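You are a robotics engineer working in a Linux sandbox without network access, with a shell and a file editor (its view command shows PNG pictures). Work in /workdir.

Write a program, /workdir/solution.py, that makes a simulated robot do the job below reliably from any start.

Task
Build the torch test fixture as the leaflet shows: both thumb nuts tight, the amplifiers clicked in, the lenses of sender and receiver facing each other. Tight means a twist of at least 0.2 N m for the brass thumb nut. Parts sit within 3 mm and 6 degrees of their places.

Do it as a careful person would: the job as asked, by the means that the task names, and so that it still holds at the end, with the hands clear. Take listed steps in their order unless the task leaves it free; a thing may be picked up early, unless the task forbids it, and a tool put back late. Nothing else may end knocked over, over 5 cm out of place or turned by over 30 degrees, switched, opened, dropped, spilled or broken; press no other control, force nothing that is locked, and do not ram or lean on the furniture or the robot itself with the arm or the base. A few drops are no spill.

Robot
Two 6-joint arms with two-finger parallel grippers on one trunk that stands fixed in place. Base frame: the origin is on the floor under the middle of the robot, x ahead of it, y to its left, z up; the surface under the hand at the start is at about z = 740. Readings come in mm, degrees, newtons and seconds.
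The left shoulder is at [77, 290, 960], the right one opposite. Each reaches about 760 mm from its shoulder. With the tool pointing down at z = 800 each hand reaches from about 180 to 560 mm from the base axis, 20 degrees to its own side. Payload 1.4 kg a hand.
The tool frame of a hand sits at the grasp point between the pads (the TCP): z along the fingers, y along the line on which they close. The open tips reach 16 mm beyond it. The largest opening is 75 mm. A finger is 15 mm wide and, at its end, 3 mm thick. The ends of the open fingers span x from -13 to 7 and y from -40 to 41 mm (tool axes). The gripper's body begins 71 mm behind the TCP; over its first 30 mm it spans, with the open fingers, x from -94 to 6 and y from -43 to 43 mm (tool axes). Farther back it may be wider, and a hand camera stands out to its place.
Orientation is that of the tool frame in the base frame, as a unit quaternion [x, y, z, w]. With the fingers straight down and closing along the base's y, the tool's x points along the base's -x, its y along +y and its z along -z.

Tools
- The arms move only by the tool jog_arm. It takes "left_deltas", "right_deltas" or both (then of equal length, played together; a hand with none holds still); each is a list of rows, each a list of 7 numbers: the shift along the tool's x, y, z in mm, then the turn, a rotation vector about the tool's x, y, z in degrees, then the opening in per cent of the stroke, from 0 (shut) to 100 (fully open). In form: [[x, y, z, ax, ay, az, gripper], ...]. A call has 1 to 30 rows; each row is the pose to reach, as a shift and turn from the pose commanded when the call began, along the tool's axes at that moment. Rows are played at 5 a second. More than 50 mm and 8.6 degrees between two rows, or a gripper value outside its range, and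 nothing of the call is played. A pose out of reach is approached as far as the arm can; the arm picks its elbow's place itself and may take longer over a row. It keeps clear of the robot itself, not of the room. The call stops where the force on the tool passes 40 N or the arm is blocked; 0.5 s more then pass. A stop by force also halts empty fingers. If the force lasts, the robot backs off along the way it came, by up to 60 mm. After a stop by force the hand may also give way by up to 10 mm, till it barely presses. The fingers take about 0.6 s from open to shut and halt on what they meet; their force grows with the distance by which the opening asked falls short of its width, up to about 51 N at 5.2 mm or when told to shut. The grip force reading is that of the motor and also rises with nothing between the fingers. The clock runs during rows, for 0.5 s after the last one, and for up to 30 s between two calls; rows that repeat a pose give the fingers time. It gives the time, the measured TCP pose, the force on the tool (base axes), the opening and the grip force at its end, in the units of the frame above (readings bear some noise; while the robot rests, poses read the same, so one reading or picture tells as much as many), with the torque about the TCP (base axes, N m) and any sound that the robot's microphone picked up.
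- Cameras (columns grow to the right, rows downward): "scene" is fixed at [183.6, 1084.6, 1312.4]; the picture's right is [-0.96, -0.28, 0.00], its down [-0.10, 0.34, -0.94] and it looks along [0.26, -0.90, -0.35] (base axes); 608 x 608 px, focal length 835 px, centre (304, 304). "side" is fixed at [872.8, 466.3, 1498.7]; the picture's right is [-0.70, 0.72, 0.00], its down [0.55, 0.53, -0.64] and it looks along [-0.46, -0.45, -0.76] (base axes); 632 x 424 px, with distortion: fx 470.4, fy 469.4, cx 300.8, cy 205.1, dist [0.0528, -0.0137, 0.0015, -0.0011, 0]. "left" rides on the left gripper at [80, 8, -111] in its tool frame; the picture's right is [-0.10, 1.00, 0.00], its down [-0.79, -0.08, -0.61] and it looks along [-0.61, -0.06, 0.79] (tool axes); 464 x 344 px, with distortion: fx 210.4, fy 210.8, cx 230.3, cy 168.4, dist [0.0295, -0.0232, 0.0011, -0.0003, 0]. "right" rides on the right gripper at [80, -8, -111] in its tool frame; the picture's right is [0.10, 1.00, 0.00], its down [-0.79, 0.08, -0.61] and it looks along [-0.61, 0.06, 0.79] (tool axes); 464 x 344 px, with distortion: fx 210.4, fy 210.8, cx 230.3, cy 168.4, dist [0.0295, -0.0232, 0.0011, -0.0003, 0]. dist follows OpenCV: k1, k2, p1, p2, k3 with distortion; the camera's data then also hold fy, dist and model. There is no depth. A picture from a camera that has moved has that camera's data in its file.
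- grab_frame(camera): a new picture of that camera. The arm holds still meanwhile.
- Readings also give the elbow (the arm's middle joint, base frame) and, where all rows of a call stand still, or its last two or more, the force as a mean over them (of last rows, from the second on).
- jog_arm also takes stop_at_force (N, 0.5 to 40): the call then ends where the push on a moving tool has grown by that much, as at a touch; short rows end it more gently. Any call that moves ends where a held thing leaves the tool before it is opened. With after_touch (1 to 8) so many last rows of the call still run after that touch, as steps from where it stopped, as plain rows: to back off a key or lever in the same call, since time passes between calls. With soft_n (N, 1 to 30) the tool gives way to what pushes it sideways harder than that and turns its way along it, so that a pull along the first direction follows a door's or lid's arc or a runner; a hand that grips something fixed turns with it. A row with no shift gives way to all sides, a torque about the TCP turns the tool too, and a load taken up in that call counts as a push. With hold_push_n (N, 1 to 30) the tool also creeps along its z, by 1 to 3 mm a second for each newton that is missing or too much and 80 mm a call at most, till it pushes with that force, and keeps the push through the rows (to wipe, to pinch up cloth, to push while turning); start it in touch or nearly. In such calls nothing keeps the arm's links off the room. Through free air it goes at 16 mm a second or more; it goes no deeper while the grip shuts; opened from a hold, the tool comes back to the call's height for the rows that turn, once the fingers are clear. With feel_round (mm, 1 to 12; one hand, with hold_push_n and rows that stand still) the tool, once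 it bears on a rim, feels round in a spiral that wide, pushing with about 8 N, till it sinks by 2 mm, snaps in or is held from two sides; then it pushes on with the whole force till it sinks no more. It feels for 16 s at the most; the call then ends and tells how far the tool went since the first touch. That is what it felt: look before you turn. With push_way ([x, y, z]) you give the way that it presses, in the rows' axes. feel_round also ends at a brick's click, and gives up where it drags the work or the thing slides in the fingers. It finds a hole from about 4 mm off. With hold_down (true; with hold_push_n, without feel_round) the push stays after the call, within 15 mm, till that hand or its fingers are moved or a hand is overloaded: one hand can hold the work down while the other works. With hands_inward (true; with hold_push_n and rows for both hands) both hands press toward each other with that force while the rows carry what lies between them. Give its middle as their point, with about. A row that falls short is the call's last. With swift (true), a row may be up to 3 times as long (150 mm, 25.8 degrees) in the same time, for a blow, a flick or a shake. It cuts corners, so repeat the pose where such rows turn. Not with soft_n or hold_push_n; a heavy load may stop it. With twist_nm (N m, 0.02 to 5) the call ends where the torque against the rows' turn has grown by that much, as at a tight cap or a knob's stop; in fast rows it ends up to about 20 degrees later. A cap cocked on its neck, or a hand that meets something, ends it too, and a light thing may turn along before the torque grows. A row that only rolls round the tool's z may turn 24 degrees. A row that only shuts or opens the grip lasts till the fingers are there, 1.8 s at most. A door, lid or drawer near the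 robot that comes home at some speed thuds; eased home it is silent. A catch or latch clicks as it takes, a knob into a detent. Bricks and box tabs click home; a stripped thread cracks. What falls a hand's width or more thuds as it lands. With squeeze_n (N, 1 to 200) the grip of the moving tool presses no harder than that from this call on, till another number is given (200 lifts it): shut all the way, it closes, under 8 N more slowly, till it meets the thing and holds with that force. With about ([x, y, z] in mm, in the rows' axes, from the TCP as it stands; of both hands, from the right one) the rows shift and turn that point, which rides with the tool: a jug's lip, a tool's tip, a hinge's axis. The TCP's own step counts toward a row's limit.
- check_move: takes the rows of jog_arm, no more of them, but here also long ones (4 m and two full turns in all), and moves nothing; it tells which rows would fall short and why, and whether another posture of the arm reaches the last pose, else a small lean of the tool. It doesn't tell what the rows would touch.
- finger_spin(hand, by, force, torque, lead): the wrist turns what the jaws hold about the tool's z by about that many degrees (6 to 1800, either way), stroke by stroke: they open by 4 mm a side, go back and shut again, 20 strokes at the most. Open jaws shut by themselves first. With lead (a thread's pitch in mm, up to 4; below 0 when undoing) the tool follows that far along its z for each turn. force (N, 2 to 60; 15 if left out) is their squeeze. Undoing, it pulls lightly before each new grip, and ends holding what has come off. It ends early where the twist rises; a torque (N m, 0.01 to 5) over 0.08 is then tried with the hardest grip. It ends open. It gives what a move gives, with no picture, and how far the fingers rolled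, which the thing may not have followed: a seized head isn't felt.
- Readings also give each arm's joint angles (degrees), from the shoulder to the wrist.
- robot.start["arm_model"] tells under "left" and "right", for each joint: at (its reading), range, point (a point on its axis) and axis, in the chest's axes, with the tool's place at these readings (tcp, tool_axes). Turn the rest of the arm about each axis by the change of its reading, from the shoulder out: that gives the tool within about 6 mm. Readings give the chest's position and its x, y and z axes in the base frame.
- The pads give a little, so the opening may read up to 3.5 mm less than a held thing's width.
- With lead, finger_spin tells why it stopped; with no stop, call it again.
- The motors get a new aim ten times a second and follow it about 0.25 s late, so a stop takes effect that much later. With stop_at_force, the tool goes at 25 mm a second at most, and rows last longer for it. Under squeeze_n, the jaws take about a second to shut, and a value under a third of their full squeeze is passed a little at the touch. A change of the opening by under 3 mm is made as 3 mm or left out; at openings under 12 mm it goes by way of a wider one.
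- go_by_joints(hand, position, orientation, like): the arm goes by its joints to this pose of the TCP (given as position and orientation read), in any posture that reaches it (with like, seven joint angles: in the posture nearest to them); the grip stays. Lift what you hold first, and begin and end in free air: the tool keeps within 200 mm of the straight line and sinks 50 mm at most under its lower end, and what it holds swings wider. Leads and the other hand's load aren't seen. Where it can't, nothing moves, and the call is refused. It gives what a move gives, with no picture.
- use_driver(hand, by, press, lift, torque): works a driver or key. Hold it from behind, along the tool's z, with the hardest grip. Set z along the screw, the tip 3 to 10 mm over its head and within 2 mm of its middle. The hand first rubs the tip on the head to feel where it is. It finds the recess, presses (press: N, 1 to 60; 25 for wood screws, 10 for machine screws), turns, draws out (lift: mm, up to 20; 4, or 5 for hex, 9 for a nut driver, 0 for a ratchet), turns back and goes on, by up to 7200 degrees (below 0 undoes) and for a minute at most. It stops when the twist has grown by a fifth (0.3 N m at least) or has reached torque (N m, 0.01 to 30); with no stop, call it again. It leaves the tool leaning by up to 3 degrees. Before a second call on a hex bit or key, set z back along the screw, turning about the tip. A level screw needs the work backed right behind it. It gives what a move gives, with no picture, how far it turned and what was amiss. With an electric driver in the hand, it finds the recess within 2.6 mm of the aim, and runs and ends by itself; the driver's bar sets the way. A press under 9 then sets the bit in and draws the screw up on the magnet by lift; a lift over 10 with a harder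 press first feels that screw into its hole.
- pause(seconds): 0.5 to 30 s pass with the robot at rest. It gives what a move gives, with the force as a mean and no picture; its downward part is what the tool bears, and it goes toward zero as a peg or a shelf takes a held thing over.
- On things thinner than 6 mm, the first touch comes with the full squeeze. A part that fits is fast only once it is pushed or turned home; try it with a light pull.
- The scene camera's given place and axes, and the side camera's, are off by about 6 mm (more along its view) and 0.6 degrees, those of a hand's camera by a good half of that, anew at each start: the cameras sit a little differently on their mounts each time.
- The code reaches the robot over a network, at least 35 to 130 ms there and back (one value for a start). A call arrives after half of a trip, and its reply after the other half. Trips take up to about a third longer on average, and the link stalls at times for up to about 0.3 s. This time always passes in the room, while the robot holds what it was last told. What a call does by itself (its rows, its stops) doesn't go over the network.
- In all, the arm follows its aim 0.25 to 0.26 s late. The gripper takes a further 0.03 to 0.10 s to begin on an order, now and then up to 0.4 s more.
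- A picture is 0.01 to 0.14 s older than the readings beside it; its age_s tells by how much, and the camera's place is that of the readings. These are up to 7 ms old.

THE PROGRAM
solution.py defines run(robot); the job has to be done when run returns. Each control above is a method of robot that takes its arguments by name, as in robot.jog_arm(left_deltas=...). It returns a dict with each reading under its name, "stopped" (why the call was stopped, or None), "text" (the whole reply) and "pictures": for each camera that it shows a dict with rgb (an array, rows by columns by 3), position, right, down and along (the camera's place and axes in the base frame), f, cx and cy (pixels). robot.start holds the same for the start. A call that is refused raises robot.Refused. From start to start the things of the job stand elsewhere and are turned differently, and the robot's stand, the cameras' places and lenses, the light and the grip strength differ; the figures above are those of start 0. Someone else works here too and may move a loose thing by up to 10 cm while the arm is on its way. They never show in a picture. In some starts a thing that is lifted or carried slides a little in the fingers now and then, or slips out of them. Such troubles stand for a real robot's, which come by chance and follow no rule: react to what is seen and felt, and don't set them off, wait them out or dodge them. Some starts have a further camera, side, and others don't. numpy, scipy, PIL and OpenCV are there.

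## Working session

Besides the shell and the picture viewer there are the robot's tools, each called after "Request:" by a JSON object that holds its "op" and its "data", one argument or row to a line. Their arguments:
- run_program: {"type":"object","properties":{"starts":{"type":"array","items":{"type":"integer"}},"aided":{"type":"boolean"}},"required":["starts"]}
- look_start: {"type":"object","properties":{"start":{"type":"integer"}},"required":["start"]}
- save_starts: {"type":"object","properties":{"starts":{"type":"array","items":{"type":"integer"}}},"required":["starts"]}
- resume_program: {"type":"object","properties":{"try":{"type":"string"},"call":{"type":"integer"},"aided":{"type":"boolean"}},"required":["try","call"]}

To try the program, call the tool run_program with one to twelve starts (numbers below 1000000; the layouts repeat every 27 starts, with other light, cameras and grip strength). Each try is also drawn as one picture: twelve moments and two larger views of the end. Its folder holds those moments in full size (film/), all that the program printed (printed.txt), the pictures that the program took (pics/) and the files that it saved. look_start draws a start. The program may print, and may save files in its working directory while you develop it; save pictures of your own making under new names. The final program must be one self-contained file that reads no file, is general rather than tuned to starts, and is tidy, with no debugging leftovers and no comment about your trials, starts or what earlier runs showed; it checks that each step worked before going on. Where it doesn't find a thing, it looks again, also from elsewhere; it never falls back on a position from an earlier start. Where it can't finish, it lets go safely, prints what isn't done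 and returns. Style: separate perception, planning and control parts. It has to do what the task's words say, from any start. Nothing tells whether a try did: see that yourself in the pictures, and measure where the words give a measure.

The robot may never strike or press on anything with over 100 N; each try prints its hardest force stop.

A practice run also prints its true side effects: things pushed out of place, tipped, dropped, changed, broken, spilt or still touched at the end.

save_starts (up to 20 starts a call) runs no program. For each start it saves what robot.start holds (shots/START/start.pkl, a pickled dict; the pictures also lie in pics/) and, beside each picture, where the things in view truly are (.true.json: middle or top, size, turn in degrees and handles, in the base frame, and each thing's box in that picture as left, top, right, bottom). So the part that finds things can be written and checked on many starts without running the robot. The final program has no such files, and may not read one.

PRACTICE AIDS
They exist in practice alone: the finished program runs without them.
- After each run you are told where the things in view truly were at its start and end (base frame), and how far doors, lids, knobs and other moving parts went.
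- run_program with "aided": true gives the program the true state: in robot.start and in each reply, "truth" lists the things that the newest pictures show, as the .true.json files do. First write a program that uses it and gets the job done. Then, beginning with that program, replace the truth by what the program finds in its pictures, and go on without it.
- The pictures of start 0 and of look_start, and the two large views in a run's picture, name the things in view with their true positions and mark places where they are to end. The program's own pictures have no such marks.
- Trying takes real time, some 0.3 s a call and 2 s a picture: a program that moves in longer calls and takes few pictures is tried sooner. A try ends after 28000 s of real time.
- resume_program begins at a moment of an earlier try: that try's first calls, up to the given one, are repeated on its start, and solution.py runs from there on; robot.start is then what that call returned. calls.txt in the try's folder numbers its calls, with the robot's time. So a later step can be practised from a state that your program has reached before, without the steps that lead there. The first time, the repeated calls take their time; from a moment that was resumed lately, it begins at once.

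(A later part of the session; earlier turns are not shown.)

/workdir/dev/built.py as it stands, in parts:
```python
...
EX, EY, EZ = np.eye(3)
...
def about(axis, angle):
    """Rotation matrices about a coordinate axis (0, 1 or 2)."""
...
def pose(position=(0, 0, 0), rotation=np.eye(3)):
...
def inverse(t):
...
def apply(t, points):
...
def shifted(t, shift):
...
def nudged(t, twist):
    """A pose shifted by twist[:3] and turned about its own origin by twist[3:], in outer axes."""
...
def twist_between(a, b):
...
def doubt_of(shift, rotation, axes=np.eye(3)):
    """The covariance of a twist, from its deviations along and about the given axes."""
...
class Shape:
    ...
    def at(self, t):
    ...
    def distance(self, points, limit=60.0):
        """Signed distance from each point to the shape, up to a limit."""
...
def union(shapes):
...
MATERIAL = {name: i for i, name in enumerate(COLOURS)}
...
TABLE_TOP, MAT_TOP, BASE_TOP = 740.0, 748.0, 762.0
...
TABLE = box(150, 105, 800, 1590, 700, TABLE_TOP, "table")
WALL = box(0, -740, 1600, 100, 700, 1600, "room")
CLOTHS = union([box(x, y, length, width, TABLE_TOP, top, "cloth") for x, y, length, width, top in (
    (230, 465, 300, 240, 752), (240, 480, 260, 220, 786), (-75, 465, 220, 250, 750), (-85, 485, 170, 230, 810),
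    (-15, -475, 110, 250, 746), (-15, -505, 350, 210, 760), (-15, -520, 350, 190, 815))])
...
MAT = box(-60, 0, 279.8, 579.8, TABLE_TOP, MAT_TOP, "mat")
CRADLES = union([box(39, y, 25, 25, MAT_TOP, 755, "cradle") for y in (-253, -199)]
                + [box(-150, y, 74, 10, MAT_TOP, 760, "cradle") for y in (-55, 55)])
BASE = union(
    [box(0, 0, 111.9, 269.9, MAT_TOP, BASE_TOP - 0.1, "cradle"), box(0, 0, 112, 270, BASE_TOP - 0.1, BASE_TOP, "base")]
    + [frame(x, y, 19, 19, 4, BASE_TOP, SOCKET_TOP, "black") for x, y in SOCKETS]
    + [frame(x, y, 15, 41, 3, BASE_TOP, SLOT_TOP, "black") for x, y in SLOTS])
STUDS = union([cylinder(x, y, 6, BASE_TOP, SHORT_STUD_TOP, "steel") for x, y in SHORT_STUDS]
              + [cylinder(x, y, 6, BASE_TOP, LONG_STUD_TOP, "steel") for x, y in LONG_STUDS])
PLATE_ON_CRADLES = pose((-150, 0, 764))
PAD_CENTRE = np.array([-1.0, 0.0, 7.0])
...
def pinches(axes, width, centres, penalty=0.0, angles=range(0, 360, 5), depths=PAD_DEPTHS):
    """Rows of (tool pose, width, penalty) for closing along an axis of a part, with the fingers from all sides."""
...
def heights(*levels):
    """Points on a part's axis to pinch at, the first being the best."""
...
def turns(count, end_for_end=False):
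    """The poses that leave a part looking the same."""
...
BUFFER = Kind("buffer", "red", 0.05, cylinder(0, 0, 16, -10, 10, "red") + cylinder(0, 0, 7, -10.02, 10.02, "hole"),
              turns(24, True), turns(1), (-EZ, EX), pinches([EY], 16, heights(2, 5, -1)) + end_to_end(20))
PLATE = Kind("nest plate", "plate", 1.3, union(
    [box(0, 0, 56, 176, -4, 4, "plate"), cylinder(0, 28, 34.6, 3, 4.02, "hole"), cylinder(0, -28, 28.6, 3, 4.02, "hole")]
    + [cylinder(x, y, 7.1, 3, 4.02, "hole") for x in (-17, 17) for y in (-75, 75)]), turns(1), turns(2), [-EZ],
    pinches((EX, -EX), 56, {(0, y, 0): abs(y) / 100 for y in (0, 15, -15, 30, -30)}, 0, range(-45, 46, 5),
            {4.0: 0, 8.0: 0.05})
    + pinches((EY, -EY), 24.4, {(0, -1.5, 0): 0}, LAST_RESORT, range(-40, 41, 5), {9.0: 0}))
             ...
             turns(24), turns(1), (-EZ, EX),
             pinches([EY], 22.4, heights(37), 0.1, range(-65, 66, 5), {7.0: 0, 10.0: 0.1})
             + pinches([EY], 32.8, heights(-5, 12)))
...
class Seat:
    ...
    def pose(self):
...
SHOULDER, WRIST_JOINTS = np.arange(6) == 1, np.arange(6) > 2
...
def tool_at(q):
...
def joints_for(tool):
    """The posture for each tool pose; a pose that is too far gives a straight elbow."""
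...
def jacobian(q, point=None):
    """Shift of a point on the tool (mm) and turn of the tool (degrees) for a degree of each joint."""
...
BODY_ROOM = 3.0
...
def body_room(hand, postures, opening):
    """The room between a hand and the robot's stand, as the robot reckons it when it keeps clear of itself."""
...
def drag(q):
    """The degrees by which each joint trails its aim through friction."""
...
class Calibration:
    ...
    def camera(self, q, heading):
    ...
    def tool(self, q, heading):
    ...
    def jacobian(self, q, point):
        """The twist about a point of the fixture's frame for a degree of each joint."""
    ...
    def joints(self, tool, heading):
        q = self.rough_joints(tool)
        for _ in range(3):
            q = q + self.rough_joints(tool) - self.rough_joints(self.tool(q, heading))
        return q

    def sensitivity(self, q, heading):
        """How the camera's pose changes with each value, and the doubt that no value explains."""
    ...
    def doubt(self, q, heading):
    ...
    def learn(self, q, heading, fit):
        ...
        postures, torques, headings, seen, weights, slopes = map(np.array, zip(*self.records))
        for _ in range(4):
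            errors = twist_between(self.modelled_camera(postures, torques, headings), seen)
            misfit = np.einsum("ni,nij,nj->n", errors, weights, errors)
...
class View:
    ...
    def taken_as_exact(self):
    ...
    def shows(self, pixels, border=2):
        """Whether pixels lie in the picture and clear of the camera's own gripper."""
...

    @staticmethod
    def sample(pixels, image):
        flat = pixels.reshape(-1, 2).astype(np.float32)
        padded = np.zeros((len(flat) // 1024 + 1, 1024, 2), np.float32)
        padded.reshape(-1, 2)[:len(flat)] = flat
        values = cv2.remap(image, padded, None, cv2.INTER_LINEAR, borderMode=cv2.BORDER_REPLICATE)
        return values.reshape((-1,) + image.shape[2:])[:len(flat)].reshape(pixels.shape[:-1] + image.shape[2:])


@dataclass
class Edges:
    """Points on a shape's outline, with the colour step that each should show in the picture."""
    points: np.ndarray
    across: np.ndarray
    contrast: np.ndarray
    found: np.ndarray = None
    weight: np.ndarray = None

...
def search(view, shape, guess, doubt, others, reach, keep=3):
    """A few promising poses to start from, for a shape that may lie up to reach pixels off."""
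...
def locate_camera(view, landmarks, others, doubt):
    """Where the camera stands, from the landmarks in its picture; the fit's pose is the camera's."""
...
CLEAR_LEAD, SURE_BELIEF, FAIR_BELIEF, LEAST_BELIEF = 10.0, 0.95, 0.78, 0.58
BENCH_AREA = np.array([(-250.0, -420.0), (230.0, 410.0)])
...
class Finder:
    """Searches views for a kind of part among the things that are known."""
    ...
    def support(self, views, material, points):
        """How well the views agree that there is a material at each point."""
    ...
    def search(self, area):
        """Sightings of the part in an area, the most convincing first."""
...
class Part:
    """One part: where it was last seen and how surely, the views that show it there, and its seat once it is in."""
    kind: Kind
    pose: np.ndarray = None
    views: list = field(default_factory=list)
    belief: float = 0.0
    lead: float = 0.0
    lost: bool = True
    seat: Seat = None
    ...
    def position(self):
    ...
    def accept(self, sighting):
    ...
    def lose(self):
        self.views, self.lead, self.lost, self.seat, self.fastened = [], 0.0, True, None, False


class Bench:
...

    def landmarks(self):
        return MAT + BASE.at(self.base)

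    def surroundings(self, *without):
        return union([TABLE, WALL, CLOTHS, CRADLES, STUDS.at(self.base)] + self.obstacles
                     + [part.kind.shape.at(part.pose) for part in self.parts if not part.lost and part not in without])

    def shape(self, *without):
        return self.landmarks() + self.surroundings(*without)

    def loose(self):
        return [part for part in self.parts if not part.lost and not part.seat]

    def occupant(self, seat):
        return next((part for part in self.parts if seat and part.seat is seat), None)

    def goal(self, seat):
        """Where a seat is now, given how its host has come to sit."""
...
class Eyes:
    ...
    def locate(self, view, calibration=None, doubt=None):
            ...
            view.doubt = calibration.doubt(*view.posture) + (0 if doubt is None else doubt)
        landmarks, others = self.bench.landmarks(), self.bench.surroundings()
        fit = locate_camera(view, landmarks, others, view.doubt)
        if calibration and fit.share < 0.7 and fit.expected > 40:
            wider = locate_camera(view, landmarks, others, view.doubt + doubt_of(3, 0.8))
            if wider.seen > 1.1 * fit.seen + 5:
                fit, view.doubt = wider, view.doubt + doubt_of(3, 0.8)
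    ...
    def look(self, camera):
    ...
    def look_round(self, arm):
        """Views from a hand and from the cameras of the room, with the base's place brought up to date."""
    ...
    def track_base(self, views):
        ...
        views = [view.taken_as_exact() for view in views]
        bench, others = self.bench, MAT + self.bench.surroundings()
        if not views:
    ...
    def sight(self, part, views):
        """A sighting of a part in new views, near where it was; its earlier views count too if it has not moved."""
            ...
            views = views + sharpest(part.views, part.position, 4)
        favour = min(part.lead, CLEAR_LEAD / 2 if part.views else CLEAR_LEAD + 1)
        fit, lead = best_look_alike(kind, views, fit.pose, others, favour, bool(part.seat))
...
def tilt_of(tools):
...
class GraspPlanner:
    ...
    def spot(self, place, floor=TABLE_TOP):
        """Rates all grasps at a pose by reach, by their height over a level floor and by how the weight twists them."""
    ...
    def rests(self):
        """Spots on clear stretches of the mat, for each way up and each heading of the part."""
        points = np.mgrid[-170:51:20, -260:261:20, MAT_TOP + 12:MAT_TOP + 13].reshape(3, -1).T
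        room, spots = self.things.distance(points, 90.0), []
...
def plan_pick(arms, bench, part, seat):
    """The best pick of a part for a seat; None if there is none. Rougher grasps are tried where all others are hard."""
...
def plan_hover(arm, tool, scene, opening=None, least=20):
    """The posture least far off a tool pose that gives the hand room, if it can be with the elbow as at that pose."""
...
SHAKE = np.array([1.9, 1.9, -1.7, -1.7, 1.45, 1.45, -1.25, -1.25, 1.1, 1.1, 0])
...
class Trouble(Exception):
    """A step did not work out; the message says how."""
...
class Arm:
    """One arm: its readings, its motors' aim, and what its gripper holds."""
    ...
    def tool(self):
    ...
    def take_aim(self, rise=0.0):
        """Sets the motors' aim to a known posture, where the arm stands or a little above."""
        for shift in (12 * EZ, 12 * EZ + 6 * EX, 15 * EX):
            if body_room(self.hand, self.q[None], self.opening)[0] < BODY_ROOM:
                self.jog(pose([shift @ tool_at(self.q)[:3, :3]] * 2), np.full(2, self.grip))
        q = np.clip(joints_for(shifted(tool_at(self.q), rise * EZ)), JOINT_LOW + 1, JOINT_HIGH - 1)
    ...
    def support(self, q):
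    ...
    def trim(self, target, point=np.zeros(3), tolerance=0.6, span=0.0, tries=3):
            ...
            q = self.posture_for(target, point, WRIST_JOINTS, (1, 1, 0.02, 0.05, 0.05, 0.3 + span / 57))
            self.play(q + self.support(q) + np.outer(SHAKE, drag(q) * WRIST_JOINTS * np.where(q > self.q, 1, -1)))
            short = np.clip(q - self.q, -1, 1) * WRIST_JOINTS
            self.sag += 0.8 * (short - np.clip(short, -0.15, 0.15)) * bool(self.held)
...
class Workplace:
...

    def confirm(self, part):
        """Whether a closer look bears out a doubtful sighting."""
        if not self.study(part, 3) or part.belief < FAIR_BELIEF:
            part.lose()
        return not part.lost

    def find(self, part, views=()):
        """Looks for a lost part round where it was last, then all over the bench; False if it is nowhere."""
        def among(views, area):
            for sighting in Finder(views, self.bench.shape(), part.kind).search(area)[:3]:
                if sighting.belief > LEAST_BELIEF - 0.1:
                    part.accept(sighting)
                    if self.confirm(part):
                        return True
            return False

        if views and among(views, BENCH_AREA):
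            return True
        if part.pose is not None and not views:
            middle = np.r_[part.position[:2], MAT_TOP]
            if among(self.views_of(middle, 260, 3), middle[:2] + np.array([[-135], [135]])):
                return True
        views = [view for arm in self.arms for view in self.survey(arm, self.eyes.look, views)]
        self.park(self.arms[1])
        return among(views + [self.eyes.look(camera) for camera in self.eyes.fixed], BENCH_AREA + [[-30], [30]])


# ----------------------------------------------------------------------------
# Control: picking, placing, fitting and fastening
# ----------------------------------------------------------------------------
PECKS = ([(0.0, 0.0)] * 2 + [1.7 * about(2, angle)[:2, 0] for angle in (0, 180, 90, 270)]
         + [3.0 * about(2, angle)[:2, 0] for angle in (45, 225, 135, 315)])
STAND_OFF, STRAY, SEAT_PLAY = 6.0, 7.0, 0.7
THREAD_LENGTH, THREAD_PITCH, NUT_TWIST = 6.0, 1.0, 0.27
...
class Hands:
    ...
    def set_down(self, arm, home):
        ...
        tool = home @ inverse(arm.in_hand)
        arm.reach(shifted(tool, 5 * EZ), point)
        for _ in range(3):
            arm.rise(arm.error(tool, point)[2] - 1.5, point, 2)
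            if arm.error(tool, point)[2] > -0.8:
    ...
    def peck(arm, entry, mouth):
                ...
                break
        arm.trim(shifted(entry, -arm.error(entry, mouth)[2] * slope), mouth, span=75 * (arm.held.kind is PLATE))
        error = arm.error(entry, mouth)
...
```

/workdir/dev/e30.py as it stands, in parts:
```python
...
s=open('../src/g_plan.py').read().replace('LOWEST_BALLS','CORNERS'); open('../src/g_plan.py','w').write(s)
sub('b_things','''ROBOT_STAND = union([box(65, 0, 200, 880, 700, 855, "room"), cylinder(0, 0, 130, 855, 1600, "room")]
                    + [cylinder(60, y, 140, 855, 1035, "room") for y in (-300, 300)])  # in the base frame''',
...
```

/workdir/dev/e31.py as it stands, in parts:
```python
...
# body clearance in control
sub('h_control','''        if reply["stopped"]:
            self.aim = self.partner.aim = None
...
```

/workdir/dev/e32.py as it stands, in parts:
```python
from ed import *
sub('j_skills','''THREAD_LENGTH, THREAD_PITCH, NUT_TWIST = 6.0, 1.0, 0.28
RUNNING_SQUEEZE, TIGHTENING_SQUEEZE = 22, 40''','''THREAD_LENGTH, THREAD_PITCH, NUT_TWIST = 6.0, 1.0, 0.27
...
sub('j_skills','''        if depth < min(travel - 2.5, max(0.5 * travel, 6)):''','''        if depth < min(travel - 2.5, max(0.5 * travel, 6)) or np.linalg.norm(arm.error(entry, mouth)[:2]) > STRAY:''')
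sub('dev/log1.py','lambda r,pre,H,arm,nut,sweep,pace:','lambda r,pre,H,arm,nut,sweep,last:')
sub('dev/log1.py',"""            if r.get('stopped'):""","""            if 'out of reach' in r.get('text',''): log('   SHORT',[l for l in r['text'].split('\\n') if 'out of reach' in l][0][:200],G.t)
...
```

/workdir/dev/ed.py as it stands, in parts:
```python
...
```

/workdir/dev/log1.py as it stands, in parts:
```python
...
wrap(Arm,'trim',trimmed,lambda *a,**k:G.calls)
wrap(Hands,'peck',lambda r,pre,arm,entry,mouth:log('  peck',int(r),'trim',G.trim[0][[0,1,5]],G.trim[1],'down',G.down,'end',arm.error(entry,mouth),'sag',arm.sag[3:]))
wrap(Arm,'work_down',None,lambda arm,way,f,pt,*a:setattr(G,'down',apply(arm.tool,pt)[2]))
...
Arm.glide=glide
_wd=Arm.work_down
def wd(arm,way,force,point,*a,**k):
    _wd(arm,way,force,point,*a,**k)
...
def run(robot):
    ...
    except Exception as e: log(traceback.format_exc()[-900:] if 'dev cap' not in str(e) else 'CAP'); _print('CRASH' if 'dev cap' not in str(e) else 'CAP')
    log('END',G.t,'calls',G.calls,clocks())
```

View /workdir/v/t1.png

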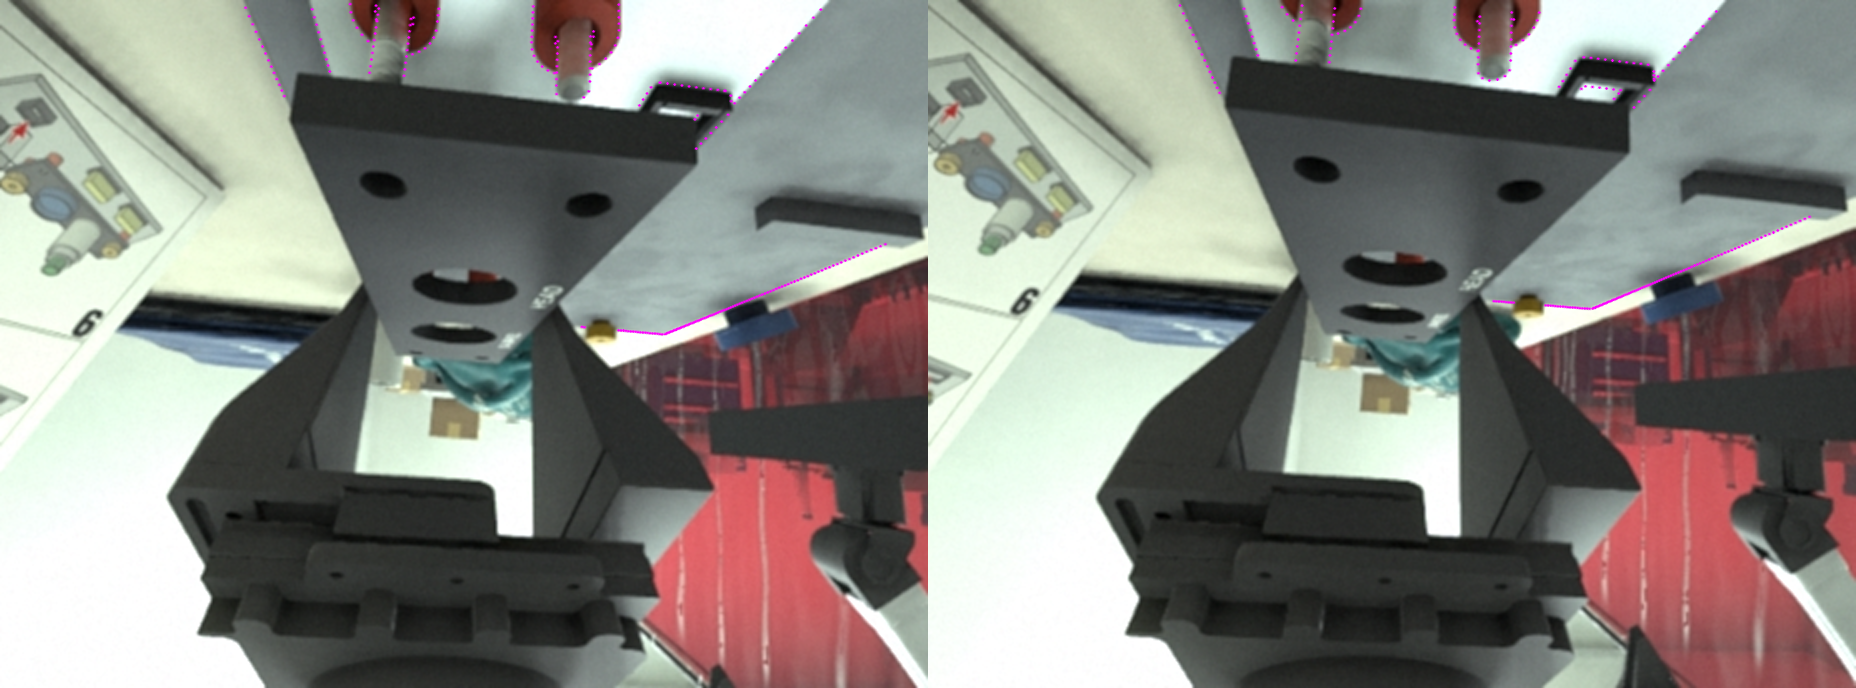

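```bash
cd /workdir/dev && export OMP_NUM_THREADS=1; cat > lm.py <<'EOF'
from cs import *
import types,sys
def work(f):
    c=load_case(f); v=c['views'][0]; p=c['part']; B=c['bench']
    if c['result'] is None or not c['truth']: return None
    arm=arms_of(c)[v.camera=='right']; cal=arm.calibration; cal.drift=cal.drift*0; out=[]; v0=v.pose
    if np.linalg.norm(p.position[:2])>140 or p.position[0]<-60: return None
    S=[q for q in B.parts if q.seat and q.kind is BUFFER]; L=union([B.landmarks(),STUDS.at(B.base)]+[q.kind.shape.at(q.pose) for q in S]); O=B.surroundings(*S); O=O[~((O.material==MATERIAL['steel'])&(O.half[:,0]<4))]
    rng=np.random.default_rng(int(f.split('case_')[1][:3])); D=cal.doubt(*v.posture); res=[]
    for k in (0,2.0):
        v.pose=nudged(cal.camera(*v.posture),k*np.linalg.cholesky(D)@rng.normal(size=6)); out=[]
        for l,o,d in ((B.landmarks(),B.surroundings(),0),(B.landmarks(),B.surroundings(),doubt_of(3,.8)),(L,O,0),(L,O,doubt_of(1.5,.4)),(L,O,doubt_of(3,.8))):
            fit=locate_camera(v,l,o,D+d); P=fit.pose@inverse(c['mount'])@c['result']; out.append(np.r_[true_of(c,p.kind,P)[0],fit.share,fit.seen,fit.expected])
        res.append(out)
    return f.split('start')[1],np.array(res)
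if __name__=='__main__':
    import multiprocessing as mp
    fs=glob.glob('/workdir/runs/027*/case_*_held_*.pkl')+glob.glob('/workdir/runs/020*/case_*_held_*.pkl')
    R=[r for r in mp.Pool(2).map(work,fs,4) if r]; pickle.dump(R,open('lm.pkl','wb')); print(len(R))
EOF
time python3 lm.py; cat > t1.py <<'EOF'
import pickle,numpy as np
np.set_printoptions(precision=2,suppress=True)
R=pickle.load(open('lm.pkl','rb')); A=np.array([a for f,a in R]); pl=np.array([f.startswith('154') and 'plat' in f for f,a in R])
def pick(a,i,j,sh,m,c):
    w=(a[...,i,3]<sh)&(a[...,j,4]>m*a[...,i,4]+c); return np.where(w[...,None],a[...,j,:],a[...,i,:])
V={'old':pick(A,0,1,.7,1.1,5),'new narrow':A[...,2,:],'new mid':A[...,3,:],'new wide':A[...,4,:],'n+w':pick(A,2,4,.7,1.1,5),'n+w2':pick(A,2,4,.9,1.03,2),'n+m':pick(A,2,3,1,1.0,2),'m+w':pick(A,3,4,.7,1.1,5)}
for k,v in V.items():
    e=np.linalg.norm(v[...,:2],axis=-1); print(f'{k:12s}',*[np.percentile(e[~pl,i],[50,90,97,99,100]) for i in (0,1)],e[pl].mean(0))
print(np.percentile(A[:,0,2,3],[1,10,50]),np.percentile(A[:,0,0,3],[1,10,50]))
EOF
python3 t1.py
```

```text
346
old          [ 0.64  1.27  1.78  2.17 23.67] [ 0.67  1.51  2.25  3.77 23.34] [3.72 3.51]
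new narrow   [ 0.66  1.34  1.96  4.06 23.67] [ 0.95  3.18  5.    5.75 23.34] [3.52 4.05]
new mid      [ 0.67  1.33  1.83  2.31 23.59] [ 0.67  1.41  2.12  3.24 23.41] [2.33 2.63]
new wide     [ 0.68  1.36  1.93  2.29 23.52] [ 0.67  1.4   2.11  2.4  23.61] [2.04 1.95]
n+w          [ 0.66  1.3   1.79  2.17 23.67] [ 0.68  1.51  2.11  2.44 23.34] [3.52 2.15]
n+w2         [ 0.67  1.3   1.81  2.19 23.67] [ 0.68  1.47  2.12  2.4  23.61] [3.03 2.08]
n+m          [ 0.67  1.32  1.81  2.31 23.67] [ 0.67  1.41  2.17  3.24 23.41] [2.73 2.79]
m+w          [ 0.67  1.33  1.83  2.31 23.59] [ 0.67  1.41  2.12  3.24 23.41] [2.33 2.63]
[0.51 0.71 0.81] [0.58 0.76 0.85]
real	2m58.268s
user	5m32.927s
sys	0m2.829s
```

```bash
cd /workdir/dev && cat > e1.py <<'EOF'
from ed import *
between('f_eyes','    def landmarks(self):','    def loose(self)','''    def surroundings(self, *without):
        return union([TABLE, WALL, CLOTHS, CRADLES] + self.obstacles
                     + [part.kind.shape.at(part.pose) for part in self.parts if not part.lost and part not in without])

    def shape(self, *without):
        return MAT + (BASE + STUDS).at(self.base) + self.surroundings(*without)

    def landmarks(self):
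        """The things by which a camera's place is found, and all the others."""
        buffers = [part for part in self.parts if part.seat and part.kind is BUFFER]
        return (union([MAT, (BASE + STUDS).at(self.base)] + [BUFFER.shape.at(part.pose) for part in buffers]),
                self.surroundings(*buffers))

''')
sub('f_eyes','''self.bench.landmarks(), self.bench.surroundings()
''','''self.bench.landmarks()
''')
sub('f_eyes','''if calibration and fit.share < 0.7 and fit.expected > 40:''','''if calibration and fit.expected > 40:''')
sub('f_eyes','''if wider.seen > 1.1 * fit.seen + 5:''','''if wider.seen > fit.seen + 500 / fit.expected:''')
sub('f_eyes','''self.bench, MAT + self.bench.surroundings()''','''self.bench, MAT + STUDS.at(self.bench.base) + self.bench.surroundings()''')
sub('f_eyes','''CLEAR_LEAD / 2 if part.views else CLEAR_LEAD + 1)''','''CLEAR_LEAD / 2 if part.views else 3 * CLEAR_LEAD)''')
sub('f_eyes','''    """One part: where it was last seen and how surely, the views that show it there, and its seat once it is in."""
''','''    """One part: where it was last seen and how surely, the views that show it there, and its seat once it is in.

    The bar is the belief that a sighting of it needs; it is lower for a part that lies where it hardly shows."""
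''')
sub('f_eyes','''    lead: float = 0.0
    lost''','''    bar: float = FAIR_BELIEF
    lead: float = 0.0
    lost''')
sub('f_eyes','''        self.views, self.lead, self.lost, self.seat, self.fastened = [], 0.0, True, None, False
''','''        self.views, self.bar, self.lead, self.lost, self.seat, self.fastened = [], FAIR_BELIEF, 0.0, True, None, False
''')
between('i_workplace','    def confirm(self, part):',None,'''    def confirm(self, part):
        """Whether a closer look bears out a doubtful sighting."""
        if not self.study(part, 3) or part.belief < part.bar:
            part.lose()
        return not part.lost

    def searches(self, part, views):
        """Sets of views, each with the area to search in: those at hand or round a part's last place, then new ones."""
        if views:
            yield views, BENCH_AREA
        elif part.pose is not None:
            middle = np.r_[part.position[:2], MAT_TOP]
            yield self.views_of(middle, 260, 3), middle[:2] + np.array([[-135], [135]])
        views = [view for arm in self.arms for view in self.survey(arm, self.eyes.look, views)]
        self.park(self.arms[1])
        yield views + [self.eyes.look(camera) for camera in self.eyes.fixed], BENCH_AREA + [[-30], [30]]

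    def find(self, part, views=()):
        """Looks for a lost part; where it shows nowhere well, the best faint sighting has to do. False if there is none."""
        faint = []
        for views, area in self.searches(part, views):
            for sighting in Finder(views, self.bench.shape(), part.kind).search(area)[:3]:
                if sighting.belief > LEAST_BELIEF - 0.1:
                    part.accept(sighting)
                    if self.study(part, 3):
                        if part.belief > FAIR_BELIEF:
                            return True
                        faint.append((part.belief, part.pose))
                    part.lose()
        if faint:
            (part.belief, part.pose), part.bar, part.lost = max(faint, key=lambda seen: seen[0]), LEAST_BELIEF, False
        return bool(faint)
''')
between('j_skills','        for _ in range(4):\n            if part.lead < CLEAR_LEAD:','    @staticmethod\n    def close_in','''        confirmed = False
        for _ in range(4):
            if part.lead < CLEAR_LEAD:
                self.place.study(part, 3)
            pick, planned = plan_pick(self.arms, self.bench, part, seat), part.pose
            if pick is None:
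                raise Trouble(f"no hand can get hold of the {part.kind.name}")
            arm, opening = pick.arm, pick.opening
            self.place.travel(arm, plan_hover(arm, pick.tool, self.place.scene(arm), opening), opening)
            views = self.eyes.look_round(arm)
            sighting = self.eyes.sight(part, [views[0].taken_as_exact()] + views[1:])
            if sighting and sighting.belief > part.bar:
                part.accept(sighting)
                part.lead = max(part.lead, CLEAR_LEAD * (len(part.views) > 5))
            elif not confirmed:
                confirmed = self.place.confirm(part)
                if not confirmed:
                    raise Trouble(f"the {part.kind.name} is not where it was")
                continue
            if is_near(part.kind, planned, part.pose, 5, 9):
                tools = part.pose @ part.kind.symmetries @ inverse(planned) @ pick.tool
                return replace(pick, tool=min(tools, key=lambda t: np.linalg.norm(twist_between(t, pick.tool))))
        raise Trouble(f"the {part.kind.name} looks different each time")

''')
sub('j_skills','''        arm.reach(shifted(tool, 5 * EZ), point)
        for _ in range(3):
            arm.rise''','''        self.stand_off(arm, tool, point)
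        for _ in range(3):
            arm.rise''')
between('j_skills','''    @staticmethod
    def peck''','''        arm.trim(shifted(entry, -arm''','''    @staticmethod
    def stand_off(arm, tool, point):
        """Brings the hand to where the shoulder alone can lower it to a tool pose; returns the slope of that way."""
        slope = arm.calibration.jacobian(arm.q, apply(tool, point))[:3, 1]
        slope /= slope[2]
        above = shifted(tool, (STAND_OFF + tilt_of(tool) / 9 + arm.load) * slope)
        for _ in range(3):
            arm.reach(above, point, 6)
            error = arm.error(above, point)
            if abs(error[2]) < 2.2 and np.linalg.norm(error[:2]) < 5:
                break
        return slope

    def peck(self, arm, entry, mouth):
        """Sets a part's mouth on its seat's and rubs it round there; whether it has sunk in."""
        slope = self.stand_off(arm, entry, mouth)
''')
sub('h_control','''            self.play(q + self.support(q) + np.outer(SHAKE, drag(q) * WRIST_JOINTS * np.where(q > self.q, 1, -1)))
''','''            aims = q + self.support(q) + np.outer(SHAKE, drag(q) * WRIST_JOINTS * np.where(q > self.q, 1, -1))
            if body_room(self.hand, aims, self.opening).min() < BODY_ROOM:
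                break
            self.play(aims)
''')
sub('h_control','''        for shift in (12 * EZ, 12 * EZ + 6 * EX, 15 * EX):
            if body_room(self.hand, self.q[None], self.opening)[0] < BODY_ROOM:
''','''        for _ in range(3):
            if body_room(self.hand, self.q[None], self.opening)[0] < 2 * BODY_ROOM:
                shifts = 10 * about(1, np.array([0, 30, 60, 90])) @ EZ
                shift = shifts[np.argmax(body_room(self.hand, joints_for(shifted(tool_at(self.q), shifts)), self.opening))]
''')
sub('g_plan','''        """Spots on clear stretches of the mat, for each way up and each heading of the part."""
''','''        """Spots on clear stretches of the mat, for each way up and each heading of the part; the plate has its cradles."""
        if self.kind is PLATE and self.things.distance(apply(PLATE_ON_CRADLES, PLATE.skin)).min() > -1:
            return [self.spot(place) for place in PLATE_ON_CRADLES @ turns(2)]
''')
sub('b_things','pinches([EY], 22.4, heights(37)','pinches([EY], 22.4, heights(38.5)')
sub('/workdir/dev/log1.py'[9:],'''_wd=Arm.work_down
''','''_play=Arm.play; G.moves=[]
def play(arm,aims,grips=None,**k):
    rec=dict(call=G.calls,t=G.t,hand=arm.hand,by=[f.name for f in traceback.extract_stack()[:-1] if f.name not in('g','wd','glide')][-5:],q0=arm.q,aim0=arm.aim,aims=np.float32(aims),sag=arm.sag.copy(),load=arm.load,goal=arm.mishaps[-1] if arm.mishaps else None,tool0=arm.tool,held=arm.held and arm.held.kind.name)
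    G.moves.append(rec)
    try: _play(arm,aims,grips,**k)
    finally: rec.update(q1=arm.q,tool1=arm.tool,F=G.last.get(arm.hand+'_contact_force'))
Arm.play=play
_ci=Hands.close_in
def ci(arm,tool):
    try: _ci(arm,tool)
    except Trouble:
        log('  close_in failed',arm.hand,arm.error(tool,PAD_CENTRE)[:3]@tool[:3,:3],'q',arm.q,'want',arm.posture_for(tool)-arm.q,'call',G.calls); raise
Hands.close_in=staticmethod(ci)
_wd=Arm.work_down
''')
sub('dev/log1.py',"    log('END'","    pickle.dump(G.moves,open('moves.pkl','wb')); log('END'")
sub('dev/log1.py',"lambda r,pre,arm,entry,mouth:log('  peck'","lambda r,pre,H,arm,entry,mouth:log('  peck'")
sub('dev/log1.py',"'sag',arm.sag[3:]))","'sag',arm.sag[3:],'c',G.calls))")
EOF
python3 e1.py; cd ..; grep -n "landmarks()" src/*.py; cat dev/mk.sh dev/cfg.py;  dev/lg.sh runs/027_start158/log.txt | cut -c1-190 | sed -n '/== hold/,/== post/p' | head -120
```

```text
src/f_eyes.py:117:        landmarks, others = self.bench.landmarks()
#!/bin/bash
# mk.sh file... : solution.py = src + extra dev files
cd /workdir; for f in src/*.py "$@"; do cat $f; echo; echo; done | sed -e :a -e '/^\n*$/{$d;N;ba' -e '}' > solution.py; python3 -m py_compile solution.py && wc -l solution.py
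MAXTROUBLE,MAXT,SEATS,SKIP_AFTER=14,4200,None,8
== hold [16.0 68.0] t 1669 call 852 | wall 2384 cpu 101 rob 2054 pic 129/198
 sight#65 hold Lss b 1.14 sh 0.75 lead 99 moved [0.0 0.3 -0.2] 1 TRUE[-0.7 0.1 -1.0] t82/82 y90
 pick left [116 195 765] cost 6.05 tilt 41 w 42 
 at grasp [-0.8 -1.8 0.8] [-0.1 0.5 -0.2] n 4
 held#66 1 [-0.1 -0.2 0.2 -0.2 0.7 -0.4] TRUE[-2.1 -0.1 -0.5] t82/83 y90
 holding 40.7 None
 held#67 1 [0.7 -0.2 -0.7 0.3 -0.2 0.4] TRUE[0.7 -0.1 -0.6] t89/89 y151
 carried True to [-170 160 769] tilt 32 over 12.58
 sight#68 hold Lss b 0.8 sh 0.74 lead 70 moved [-1.4 2.6 0.0] 0 TRUE[0.3 -1.1 -0.0] t90/90 y150
 sight#69 hold L b 0.84 sh 0.81 lead 37 moved [-1.1 2.3 -0.0] 0 TRUE[-0.1 -0.9 0.0] t90/90 y150
 sight#70 hold LL b 1.19 sh 0.82 lead 60 moved [-1.4 1.8 0.0] 0 TRUE[0.2 -0.4 -0.0] t90/90 y150
== hold [16.0 68.0] t 1723 call 887 | wall 2436 cpu 105 rob 2096 pic 136/210
 sight#71 hold Lss b 1.09 sh 0.79 lead 99 moved [0.1 0.1 -0.0] 0 TRUE[0.1 -0.4 -0.0] t90/90 y150
 pick left [-174 161 769] cost 2.62 tilt 40 w 42 
 at grasp [0.9 2.9 -0.2] [-0.0 0.6 0.0] n 3
 held#72 1 [0.6 0.1 0.8 -0.3 -1.3 0.3] TRUE[-0.1 -0.6 0.1] t90/89 y150
 holding 40.5 None
 held#73 1 [-0.2 0.1 0.2 -0.1 0.4 0.2] TRUE[-0.7 0.4 -1.1] t1/1 y63
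 carried True to [15.8 68.1 814] tilt 49 over 8.12
 peck 1 trim [0.1 -0.0 -0.1] 3 down 789.65 end [-0.3 -1.0 8.2 -0.3 -0.4 -0.5] sag [-0.2 0.0 0.0]
 sink 1 [-0.2 -0.8 12.4 -0.3 -0.5 -0.5] of 12 n 1
 sight#74 hold Lss b 0.73 sh 0.61 lead 46 moved [-0.1 0.4 0.5] 0 TRUE[0.3 -0.5 -0.5] t0/0 y63
 SEATED hold [-0.1 0.2 0.0] 0 TRUE[0.0 0.0 0.0] t0/0 y63
== gaug [16.0 68.0] t 1775 call 919 | wall 2494 cpu 107 rob 2146 pic 142/220
 find.. gaug
 sight#75 gaug R b 0.94 sh 0.41 lead 99 moved [0.1 -0.0 -0.0] 0 TRUE[-4.0 0.4 5.6] t82/90 y37
 sight#76 gaug RR b 0.99 sh 0.39 lead 99 moved [-0.0 0.3 0.0] 0 TRUE[-3.8 0.0 5.6] t82/90 y37
 sight#77 gaug RRr b 1.2 sh 0.48 lead 99 moved [-2.4 -0.9 4.0] 6 TRUE[-1.4 1.2 1.6] t82/85 y37
 FIND gaug True [-1.6 -366 760] 1820.7
 sight#78 gaug rss b 0.63 sh 0.36 lead 99 moved [0.1 -1.8 -4.0] 5 TRUE[-1.6 3.0 5.6] t82/90 y37
 sight#79 gaug r b 0.92 sh 0.48 lead 99 moved [-0.5 0.1 0.2] 1 TRUE[-1.0 1.1 1.3] t82/84 y37
 sight#80 gaug rr b 0.92 sh 0.46 lead 99 moved [0.5 0.6 0.0] 1 TRUE[-1.9 0.6 1.6] t82/84 y37
 sight#81 gaug rrR b 1.19 sh 0.49 lead 99 moved [-0.6 -0.2 0.8] 1 TRUE[-0.8 1.4 0.7] t82/84 y37
 sight#82 gaug rss b 0.63 sh 0.34 lead 99 moved [0.4 -1.3 -4.9] 6 TRUE[-1.3 2.7 5.6] t82/90 y37
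 sight#83 gaug r b 0.76 sh 0.39 lead 99 moved [0.3 -1.5 -4.8] 6 TRUE[-1.1 2.9 5.6] t82/90 y37
 sight#84 gaug rr b 1.08 sh 0.57 lead 99 moved [-0.3 -1.1 1.9] 1 TRUE[-0.5 2.5 -1.1] t82/83 y37
 sight#85 gaug rss b 0.62 sh 0.33 lead 99 moved [0.8 -0.7 -6.7] 7 TRUE[-1.3 3.3 5.6] t82/90 y37
 sight#86 gaug r b 0.69 sh 0.32 lead 99 moved [0.4 -2.1 -6.7] 7 TRUE[-0.9 4.7 5.6] t82/90 y37
 sight#87 gaug rr b 1.06 sh 0.55 lead 99 moved [-0.1 -0.2 0.2] 0 TRUE[-0.4 2.7 -1.3] t82/83 y37
 sight#88 gaug rss b 0.6 sh 0.32 lead 99 moved [0.8 -0.4 -6.9] 7 TRUE[-1.2 3.1 5.6] t82/90 y37
 sight#89 gaug r b 0.84 sh 0.46 lead 99 moved [0.6 -1.8 -5.7] 8 TRUE[-1.0 4.5 4.4] t82/90 y37
 sight#90 gaug rr b 1.07 sh 0.57 lead 99 moved [-0.1 -0.3 0.4] 0 TRUE[-0.4 3.0 -1.7] t82/82 y37
!! Trying again: the setting gauge looks different each time 1904
 recover 1904.4
 sight none
 sight#92 hold R b 0.65 sh 0.63 lead 38 moved [0.3 0.3 0.2] 0 TRUE[-0.1 -0.6 -0.2] t0/0 y63
 sight#93 hold RR b 0.7 sh 0.58 lead 31 moved [0.5 0.5 -0.5] 0 TRUE[-0.3 -0.8 0.5] t0/0 y63
 sight#94 hold RRR b 0.73 sh 0.63 lead 86 moved [0.5 0.3 -0.0] 0 TRUE[-0.2 -0.6 0.0] t0/0 y63
 SEATED hold [0.3 0.3 0.0] 0 TRUE[0.0 0.0 0.0] t0/0 y63
== gaug [16.0 68.0] t 1926 call 1012 | wall 2607 cpu 118 rob 2230 pic 159/252
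 sight#95 gaug rss b 0.48 sh 0.17 lead 99 moved [0.6 1.4 -7.3] 8 TRUE[-7.9 3.5 4.6] t83/90 y136
 sight#96 gaug r b 0.81 sh 0.31 lead 99 moved [-11.5 -6.1 -4.2] 7 TRUE[-0.9 11.0 1.5] t84/89 y162
 sight#97 gaug rr b 0.46 sh 0.07 lead 99 moved [0.3 -0.4 -7.3] 8 TRUE[-12.6 5.4 4.6] t84/90 y162
 sight#98 gaug rrR b 1.03 sh 0.37 lead 99 moved [-12.1 4.9 -7.2] 9 TRUE[-0.2 0.0 4.6] t84/90 y162
 sight#99 gaug Rss b 0.98 sh 0.42 lead 99 moved [-0.3 -0.7 0.0] 0 TRUE[0.1 0.7 4.6] t84/90 y162
 pick right [-15.1 -364 756] cost 6.7 tilt 5 w 32.8 
 at grasp [-0.3 1.7 0.3] [0.2 0.4 -0.2] n 3
 held#100 1 [0.3 0.3 -4.5 -0.1 6.2 0.2] TRUE[-0.6 0.7 -0.5] t84/84 y163
 holding 32.2 None
 held#101 1 [-0.8 0.0 0.6 0.0 0.3 0.1] TRUE[0.5 0.1 -0.3] t91/90 y31
 carried True to [-170 -160 764] tilt 12 over 11.88
 sight#102 gaug Rss b 1.44 sh 0.59 lead 99 moved [-1.2 -1.4 -0.0] 0 TRUE[0.5 0.5 0.6] t90/90 y30
== gaug [16.0 68.0] t 1992 call 1056 | wall 2740 cpu 124 rob 2345 pic 171/268
 sight#103 gaug Rss b 1.07 sh 0.54 lead 99 moved [-0.5 1.3 -0.0] 0 TRUE[1.0 -0.7 0.6] t90/90 y30
 pick right [-175 -162 764] cost 3.6 tilt 35 w 32.8 
 at grasp [-0.7 2.7 -1.1] [-1.0 0.8 0.6] n 3
 held#104 1 [-1.2 0.6 1.6 -0.1 0.4 0.2] TRUE[0.2 -1.2 1.7] t90/90 y30
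 holding 32.2 None
 held#105 1 [1.1 -0.2 -0.4 0.1 1.2 -0.2] TRUE[-0.4 -0.1 -0.4] t1/1 y-123
 carried True to [16.1 68.4 841] tilt 57 over 8.41
 peck 1 trim [0.7 -0.4 -0.2] 3 down 849.13 end [6.4 1.2 14.7 1.6 -2.2 -0.8] sag [0.0 0.0 0.0]
 sink 0 [-7.0 -6.6 32.5 -0.6 1.9 -0.4] of 55 n 2
 peck 1 trim [-0.1 -0.2 0.0] 2 down 850.82 end [1.3 0.4 2.8 0.9 -0.6 -0.3] sag [0.0 0.0 -0.0]
 sink 0 [-14.5 -9.1 32.4 -2.0 3.9 -0.0] of 55 n 2
 held#106 1 [0.8 0.0 -1.0 -0.1 12.5 0.3] TRUE[0.1 -0.7 -0.1] t9/9 y-122
 peck 1 trim [0.1 -0.2 -0.1] 3 down 850.33 end [5.9 2.0 15.8 1.8 -3.7 -0.5] sag [0.0 0.0 -0.0]
 sink 0 [-19.3 -12.8 37.5 -3.4 4.2 0.3] of 55 n 4
 peck 0 trim [0.1 0.1 -0.0] 3 down 849.68 end [9.1 3.4 20.3 2.3 -5.6 -0.8] sag [-0.1 0.1 -0.0]
 held#107 1 unseen TRUE[-1.7 -1.0 0.4] t26/7 y-115
 peck 0 trim [0.2 0.3 -0.0] 2 down 850.49 end [8.7 3.4 18.0 2.5 -6.1 -0.7] sag [-0.1 0.1 -0.0]
 peck 0 trim [-0.5 -0.1 -0.1] 3 down 851.57 end [7.8 2.8 16.8 2.5 -4.0 -0.8] sag [-0.0 0.1 -0.0]
 held#108 1 [1.8 -0.7 0.4 0.1 5.6 -0.6] TRUE[-1.2 0.4 1.9] t25/11 y-116
 peck 0 trim [-0.2 0.5 0.2] 2 down 850.19 end [8.1 4.9 21.8 2.5 -5.4 -0.3] sag [-0.0 0.1 -0.0]
 peck 0 trim [0.3 0.2 0.0] 3 down 849.44 end [7.9 3.4 21.8 2.4 -5.1 -0.6] sag [-0.0 0.1 -0.0]
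 held#109 1 [-1.1 0.1 0.2 0.1 3.3 -0.3] TRUE[-1.4 -0.9 1.4] t20/10 y-116
 peck 0 trim [-0.0 0.3 0.1] 3 down 848.85 end [8.0 4.4 23.0 2.5 -5.3 -0.6] sag [0.0 0.1 -0.0]
 peck 0 trim [0.2 0.1 -0.0] 1 down 849.28 end [9.2 3.0 22.6 4.2 -5.4 -0.8] sag [0.0 0.1 -0.0]
 held#110 1 [-1.6 0.6 -1.3 0.1 11.7 0.9] TRUE[-1.0 -0.6 0.6] t99/101 y-56
 carried False to [-170 -160 764] tilt 11 over 10.96
 sight#111 gaug Rss b 1.09 sh 0.55 lead 99 moved [-1.0 -1.0 -0.0] 0 TRUE[0.1 -0.6 -0.4] t90/90 y-70
!! Trying again: the setting gauge does not go in 2292
 recover 2292.2
 sight none
 sight#113 hold R b 0.11 sh 0.12 lead 4 moved [0.2 -0.4 0.4] 0 TRUE[-161 -100 -45.4] t90/0 y-90
 sight#114 hold RR b 0.17 sh 0.2 lead 18 moved [-1.1 1.5 1.0] 5 TRUE[-160 -102 -46.0] t90/5 y-90
 sight#115 hold RRR b 0.13 sh 0.16 lead 4 moved [0.7 -0.1 -1.4] 180 TRUE[-162 -100 -43.6] t90/180 y-90
!! Trying again: the barrel holder does not sit in its place 2312
 recover 2311.9
== hold [16.0 68.0] t 2314 call 1215 | wall 3080 cpu 129 rob 2664 pic 188/296
 find.. hold
 sight#116 hold R b 1.25 sh 0.88 lead 99 moved [0.2 0.1 -0.1] 0 TRUE[-0.4 -0.4 -0.0] t90/90 y-90
 FIND hold True [-145 -31.6 769] 2444.5
 sight#117 hold Lss b 1.18 sh 0.82 lead 99 moved [-0.5 -0.6 0.8] 1 TRUE[0.1 0.1 -0.9] t90/91 y-90
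 pick left [-145 -32.1 770] cost 5.34 tilt 20 w 42 
 at grasp [2.3 0.1 -1.4] [0.6 0.4 -0.2] n 3
 held#118 1 [2.3 -0.2 0.3 -0.0 1.0 -0.4] TRUE[0.8 0.3 -1.4] t90/91 y-89
 holding 40.7 None
 held#119 1 [-0.3 -0.0 1.4 -0.0 -2.5 -0.2] TRUE[0.4 -0.9 0.4] t88/87 y-28
 carried True to [-170 160 769] tilt 7 over 7.63
 sight#120 hold Lss b 0.75 sh 0.67 lead 53 moved [-1.9 1.3 0.0] 1 TRUE[-0.2 -0.9 -0.0] t90/90 y-31
 sight#121 hold L b 0.77 sh 0.72 lead 62 moved [-1.9 1.5 -0.0] 0 TRUE[-0.1 -1.1 0.0] t90/90 y-31
 sight#122 hold LL b 1.12 sh 0.71 lead 94 moved [-2.0 1.1 0.1] 1 TRUE[-0.0 -0.7 -0.1] t90/90 y-31
== hold [16.0 68.0] t 2504 call 1335 | wall 3225 cpu 146 rob 2767 pic 207/332
 sight#123 hold Lss b 0.91 sh 0.61 lead 35 moved [-3.8 2.1 -0.0] 0 TRUE[0.7 0.2 -0.0] t90/90 y-31
 pick left [-179 163 769] cost 2.62 tilt 40 w 42 
 at grasp [1.7 1.7 -0.5] [0.0 -0.0 0.2] n 3
 held#124 1 [-0.4 -0.2 0.3 -0.0 -0.8 0.0] TRUE[0.1 -0.4 0.3] t90/89 y-31
 holding 40.3 None
 held#125 1 [-0.2 0.1 0.1 -0.0 0.3 0.0] TRUE[-0.2 1.3 -0.7] t1/1 y-138
 carried True to [15.8 68.1 814] tilt 50 over 8.7
```

```bash
cd /workdir/dev && export OMP_NUM_THREADS=1; cat > t1.py <<'EOF'
from cs import *
np.set_printoptions(precision=2)
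ims=[]
for n in (105,106,107):
    c=load_case(cpath('027_start158',n)); v=c['views'][0]; p=c['part']; B=c['bench']
    ih=c['result'] if c['result'] is not None else c['in_hand']; print(n,'pad in part',apply(inverse(ih),PAD_CENTRE),inverse(ih)[:3,2],c['arms'][1]['q'],c['F'])
    ims+=[cv2.resize(v.raw,(608,450))]+[w.raw[100:550] for w in c['views'][1:2]]
save(ims,'t1.png',2)
EOF
python3 t1.py; cd ..; grep -h -E -A3 "carried True to \[1[56].[0-9] 6[78].[0-9] 841" runs/027_*/log.txt runs/020_*/log.txt | dev/lg.sh | grep -E 'carried|peck|sink' | cut -c1-120
```

```text
105 pad in part [-0.32 -0.36 -5.58] [ 0.84  0.   -0.54] [32.25 41.83 81.13  1.81  0.18  1.4 ] [560. -40.   0.]
106 pad in part [ 2.09 -0.4  -5.1 ] [ 0.94 -0.   -0.35] [31.98 42.63 82.2  -4.21  0.78  0.89] [560. -40.   0.]
107 pad in part [ 2.09 -0.4  -5.1 ] [ 0.94 -0.   -0.35] [ 31.95  37.81  91.44 -10.59  -0.54   1.  ] [560. -40.   0.]
 carried True to [16.9 68.4 841] tilt 63 over 14.03
 peck 1 trim [-0.6 -0.2 0.1] 3 down 850.98 end [6.1 2.9 10.5 0.2 -1.8 -0.1] sag [-0.0 0.0 -0.0]
 sink 1 [-2.2 -3.7 37.4 -2.4 0.8 -0.2] of 55 n 2
 carried True to [15.9 68.8 841] tilt 29 over 7.42
 peck 1 trim [0.3 1.0 -0.1] 3 down 849.77 end [1.8 -2.6 11.1 -0.6 -2.3 -0.6] sag [-0.3 0.0 0.0]
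 sink 1 [2.5 -2.0 55.5 -0.5 -2.6 -0.6] of 55 n 1
 carried True to [15.6 68.6 841] tilt 51 over 11.98
 peck 1 trim [0.2 -0.1 -0.1] 3 down 849.39 end [0.3 -5.7 14.4 -1.9 -1.5 -1.1] sag [0.0 0.2 0.0]
 sink 1 [0.1 0.2 33.2 4.2 -0.5 -0.3] of 55 n 2
 carried True to [16.3 67.8 841] tilt 35 over 7.09
 peck 1 trim [-3.2 -1.5 0.1] 3 down 846 end [1.1 -0.2 19.3 0.7 -1.7 -0.3] sag [-0.4 -0.0 0.0]
 sink 1 [0.4 -0.2 56.1 0.9 -1.6 -0.3] of 55 n 1
 carried True to [16.1 68.4 841] tilt 57 over 8.41
 peck 1 trim [0.7 -0.4 -0.2] 3 down 849.13 end [6.4 1.2 14.7 1.6 -2.2 -0.8] sag [0.0 0.0 0.0]
 sink 0 [-7.0 -6.6 32.5 -0.6 1.9 -0.4] of 55 n 2
 peck 1 trim [-0.1 -0.2 0.0] 2 down 850.82 end [1.3 0.4 2.8 0.9 -0.6 -0.3] sag [0.0 0.0 -0.0]
 carried True to [16.0 68.0 841] tilt 54 over 6.33
 peck 1 trim [-1.1 -0.3 -0.1] 3 down 848.74 end [2.1 2.1 14.8 1.6 -2.3 -0.2] sag [-0.1 -0.0 0.0]
 sink 1 [-1.8 -4.2 34.4 -1.0 -1.2 -0.9] of 55 n 2
 carried True to [15.7 67.6 841] tilt 20 over 7.28
 peck 1 trim [-0.3 0.3 0.1] 1 down 849.91 end [-1.2 -1.7 5.4 -0.6 -0.4 -0.6] sag [0.0 0.0 0.0]
 sink 1 [1.3 -1.5 54.4 -0.6 -0.9 -0.5] of 55 n 1
 carried True to [16.3 68.6 841] tilt 52 over 12.94
 peck 1 trim [-0.5 -0.0 -0.2] 2 down 848.7 end [2.6 -2.7 12.5 -0.5 -2.0 -0.8] sag [-0.1 0.1 0.0]
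 sink 1 [0.9 -0.2 56.0 -0.2 -1.8 -0.6] of 55 n 1
```

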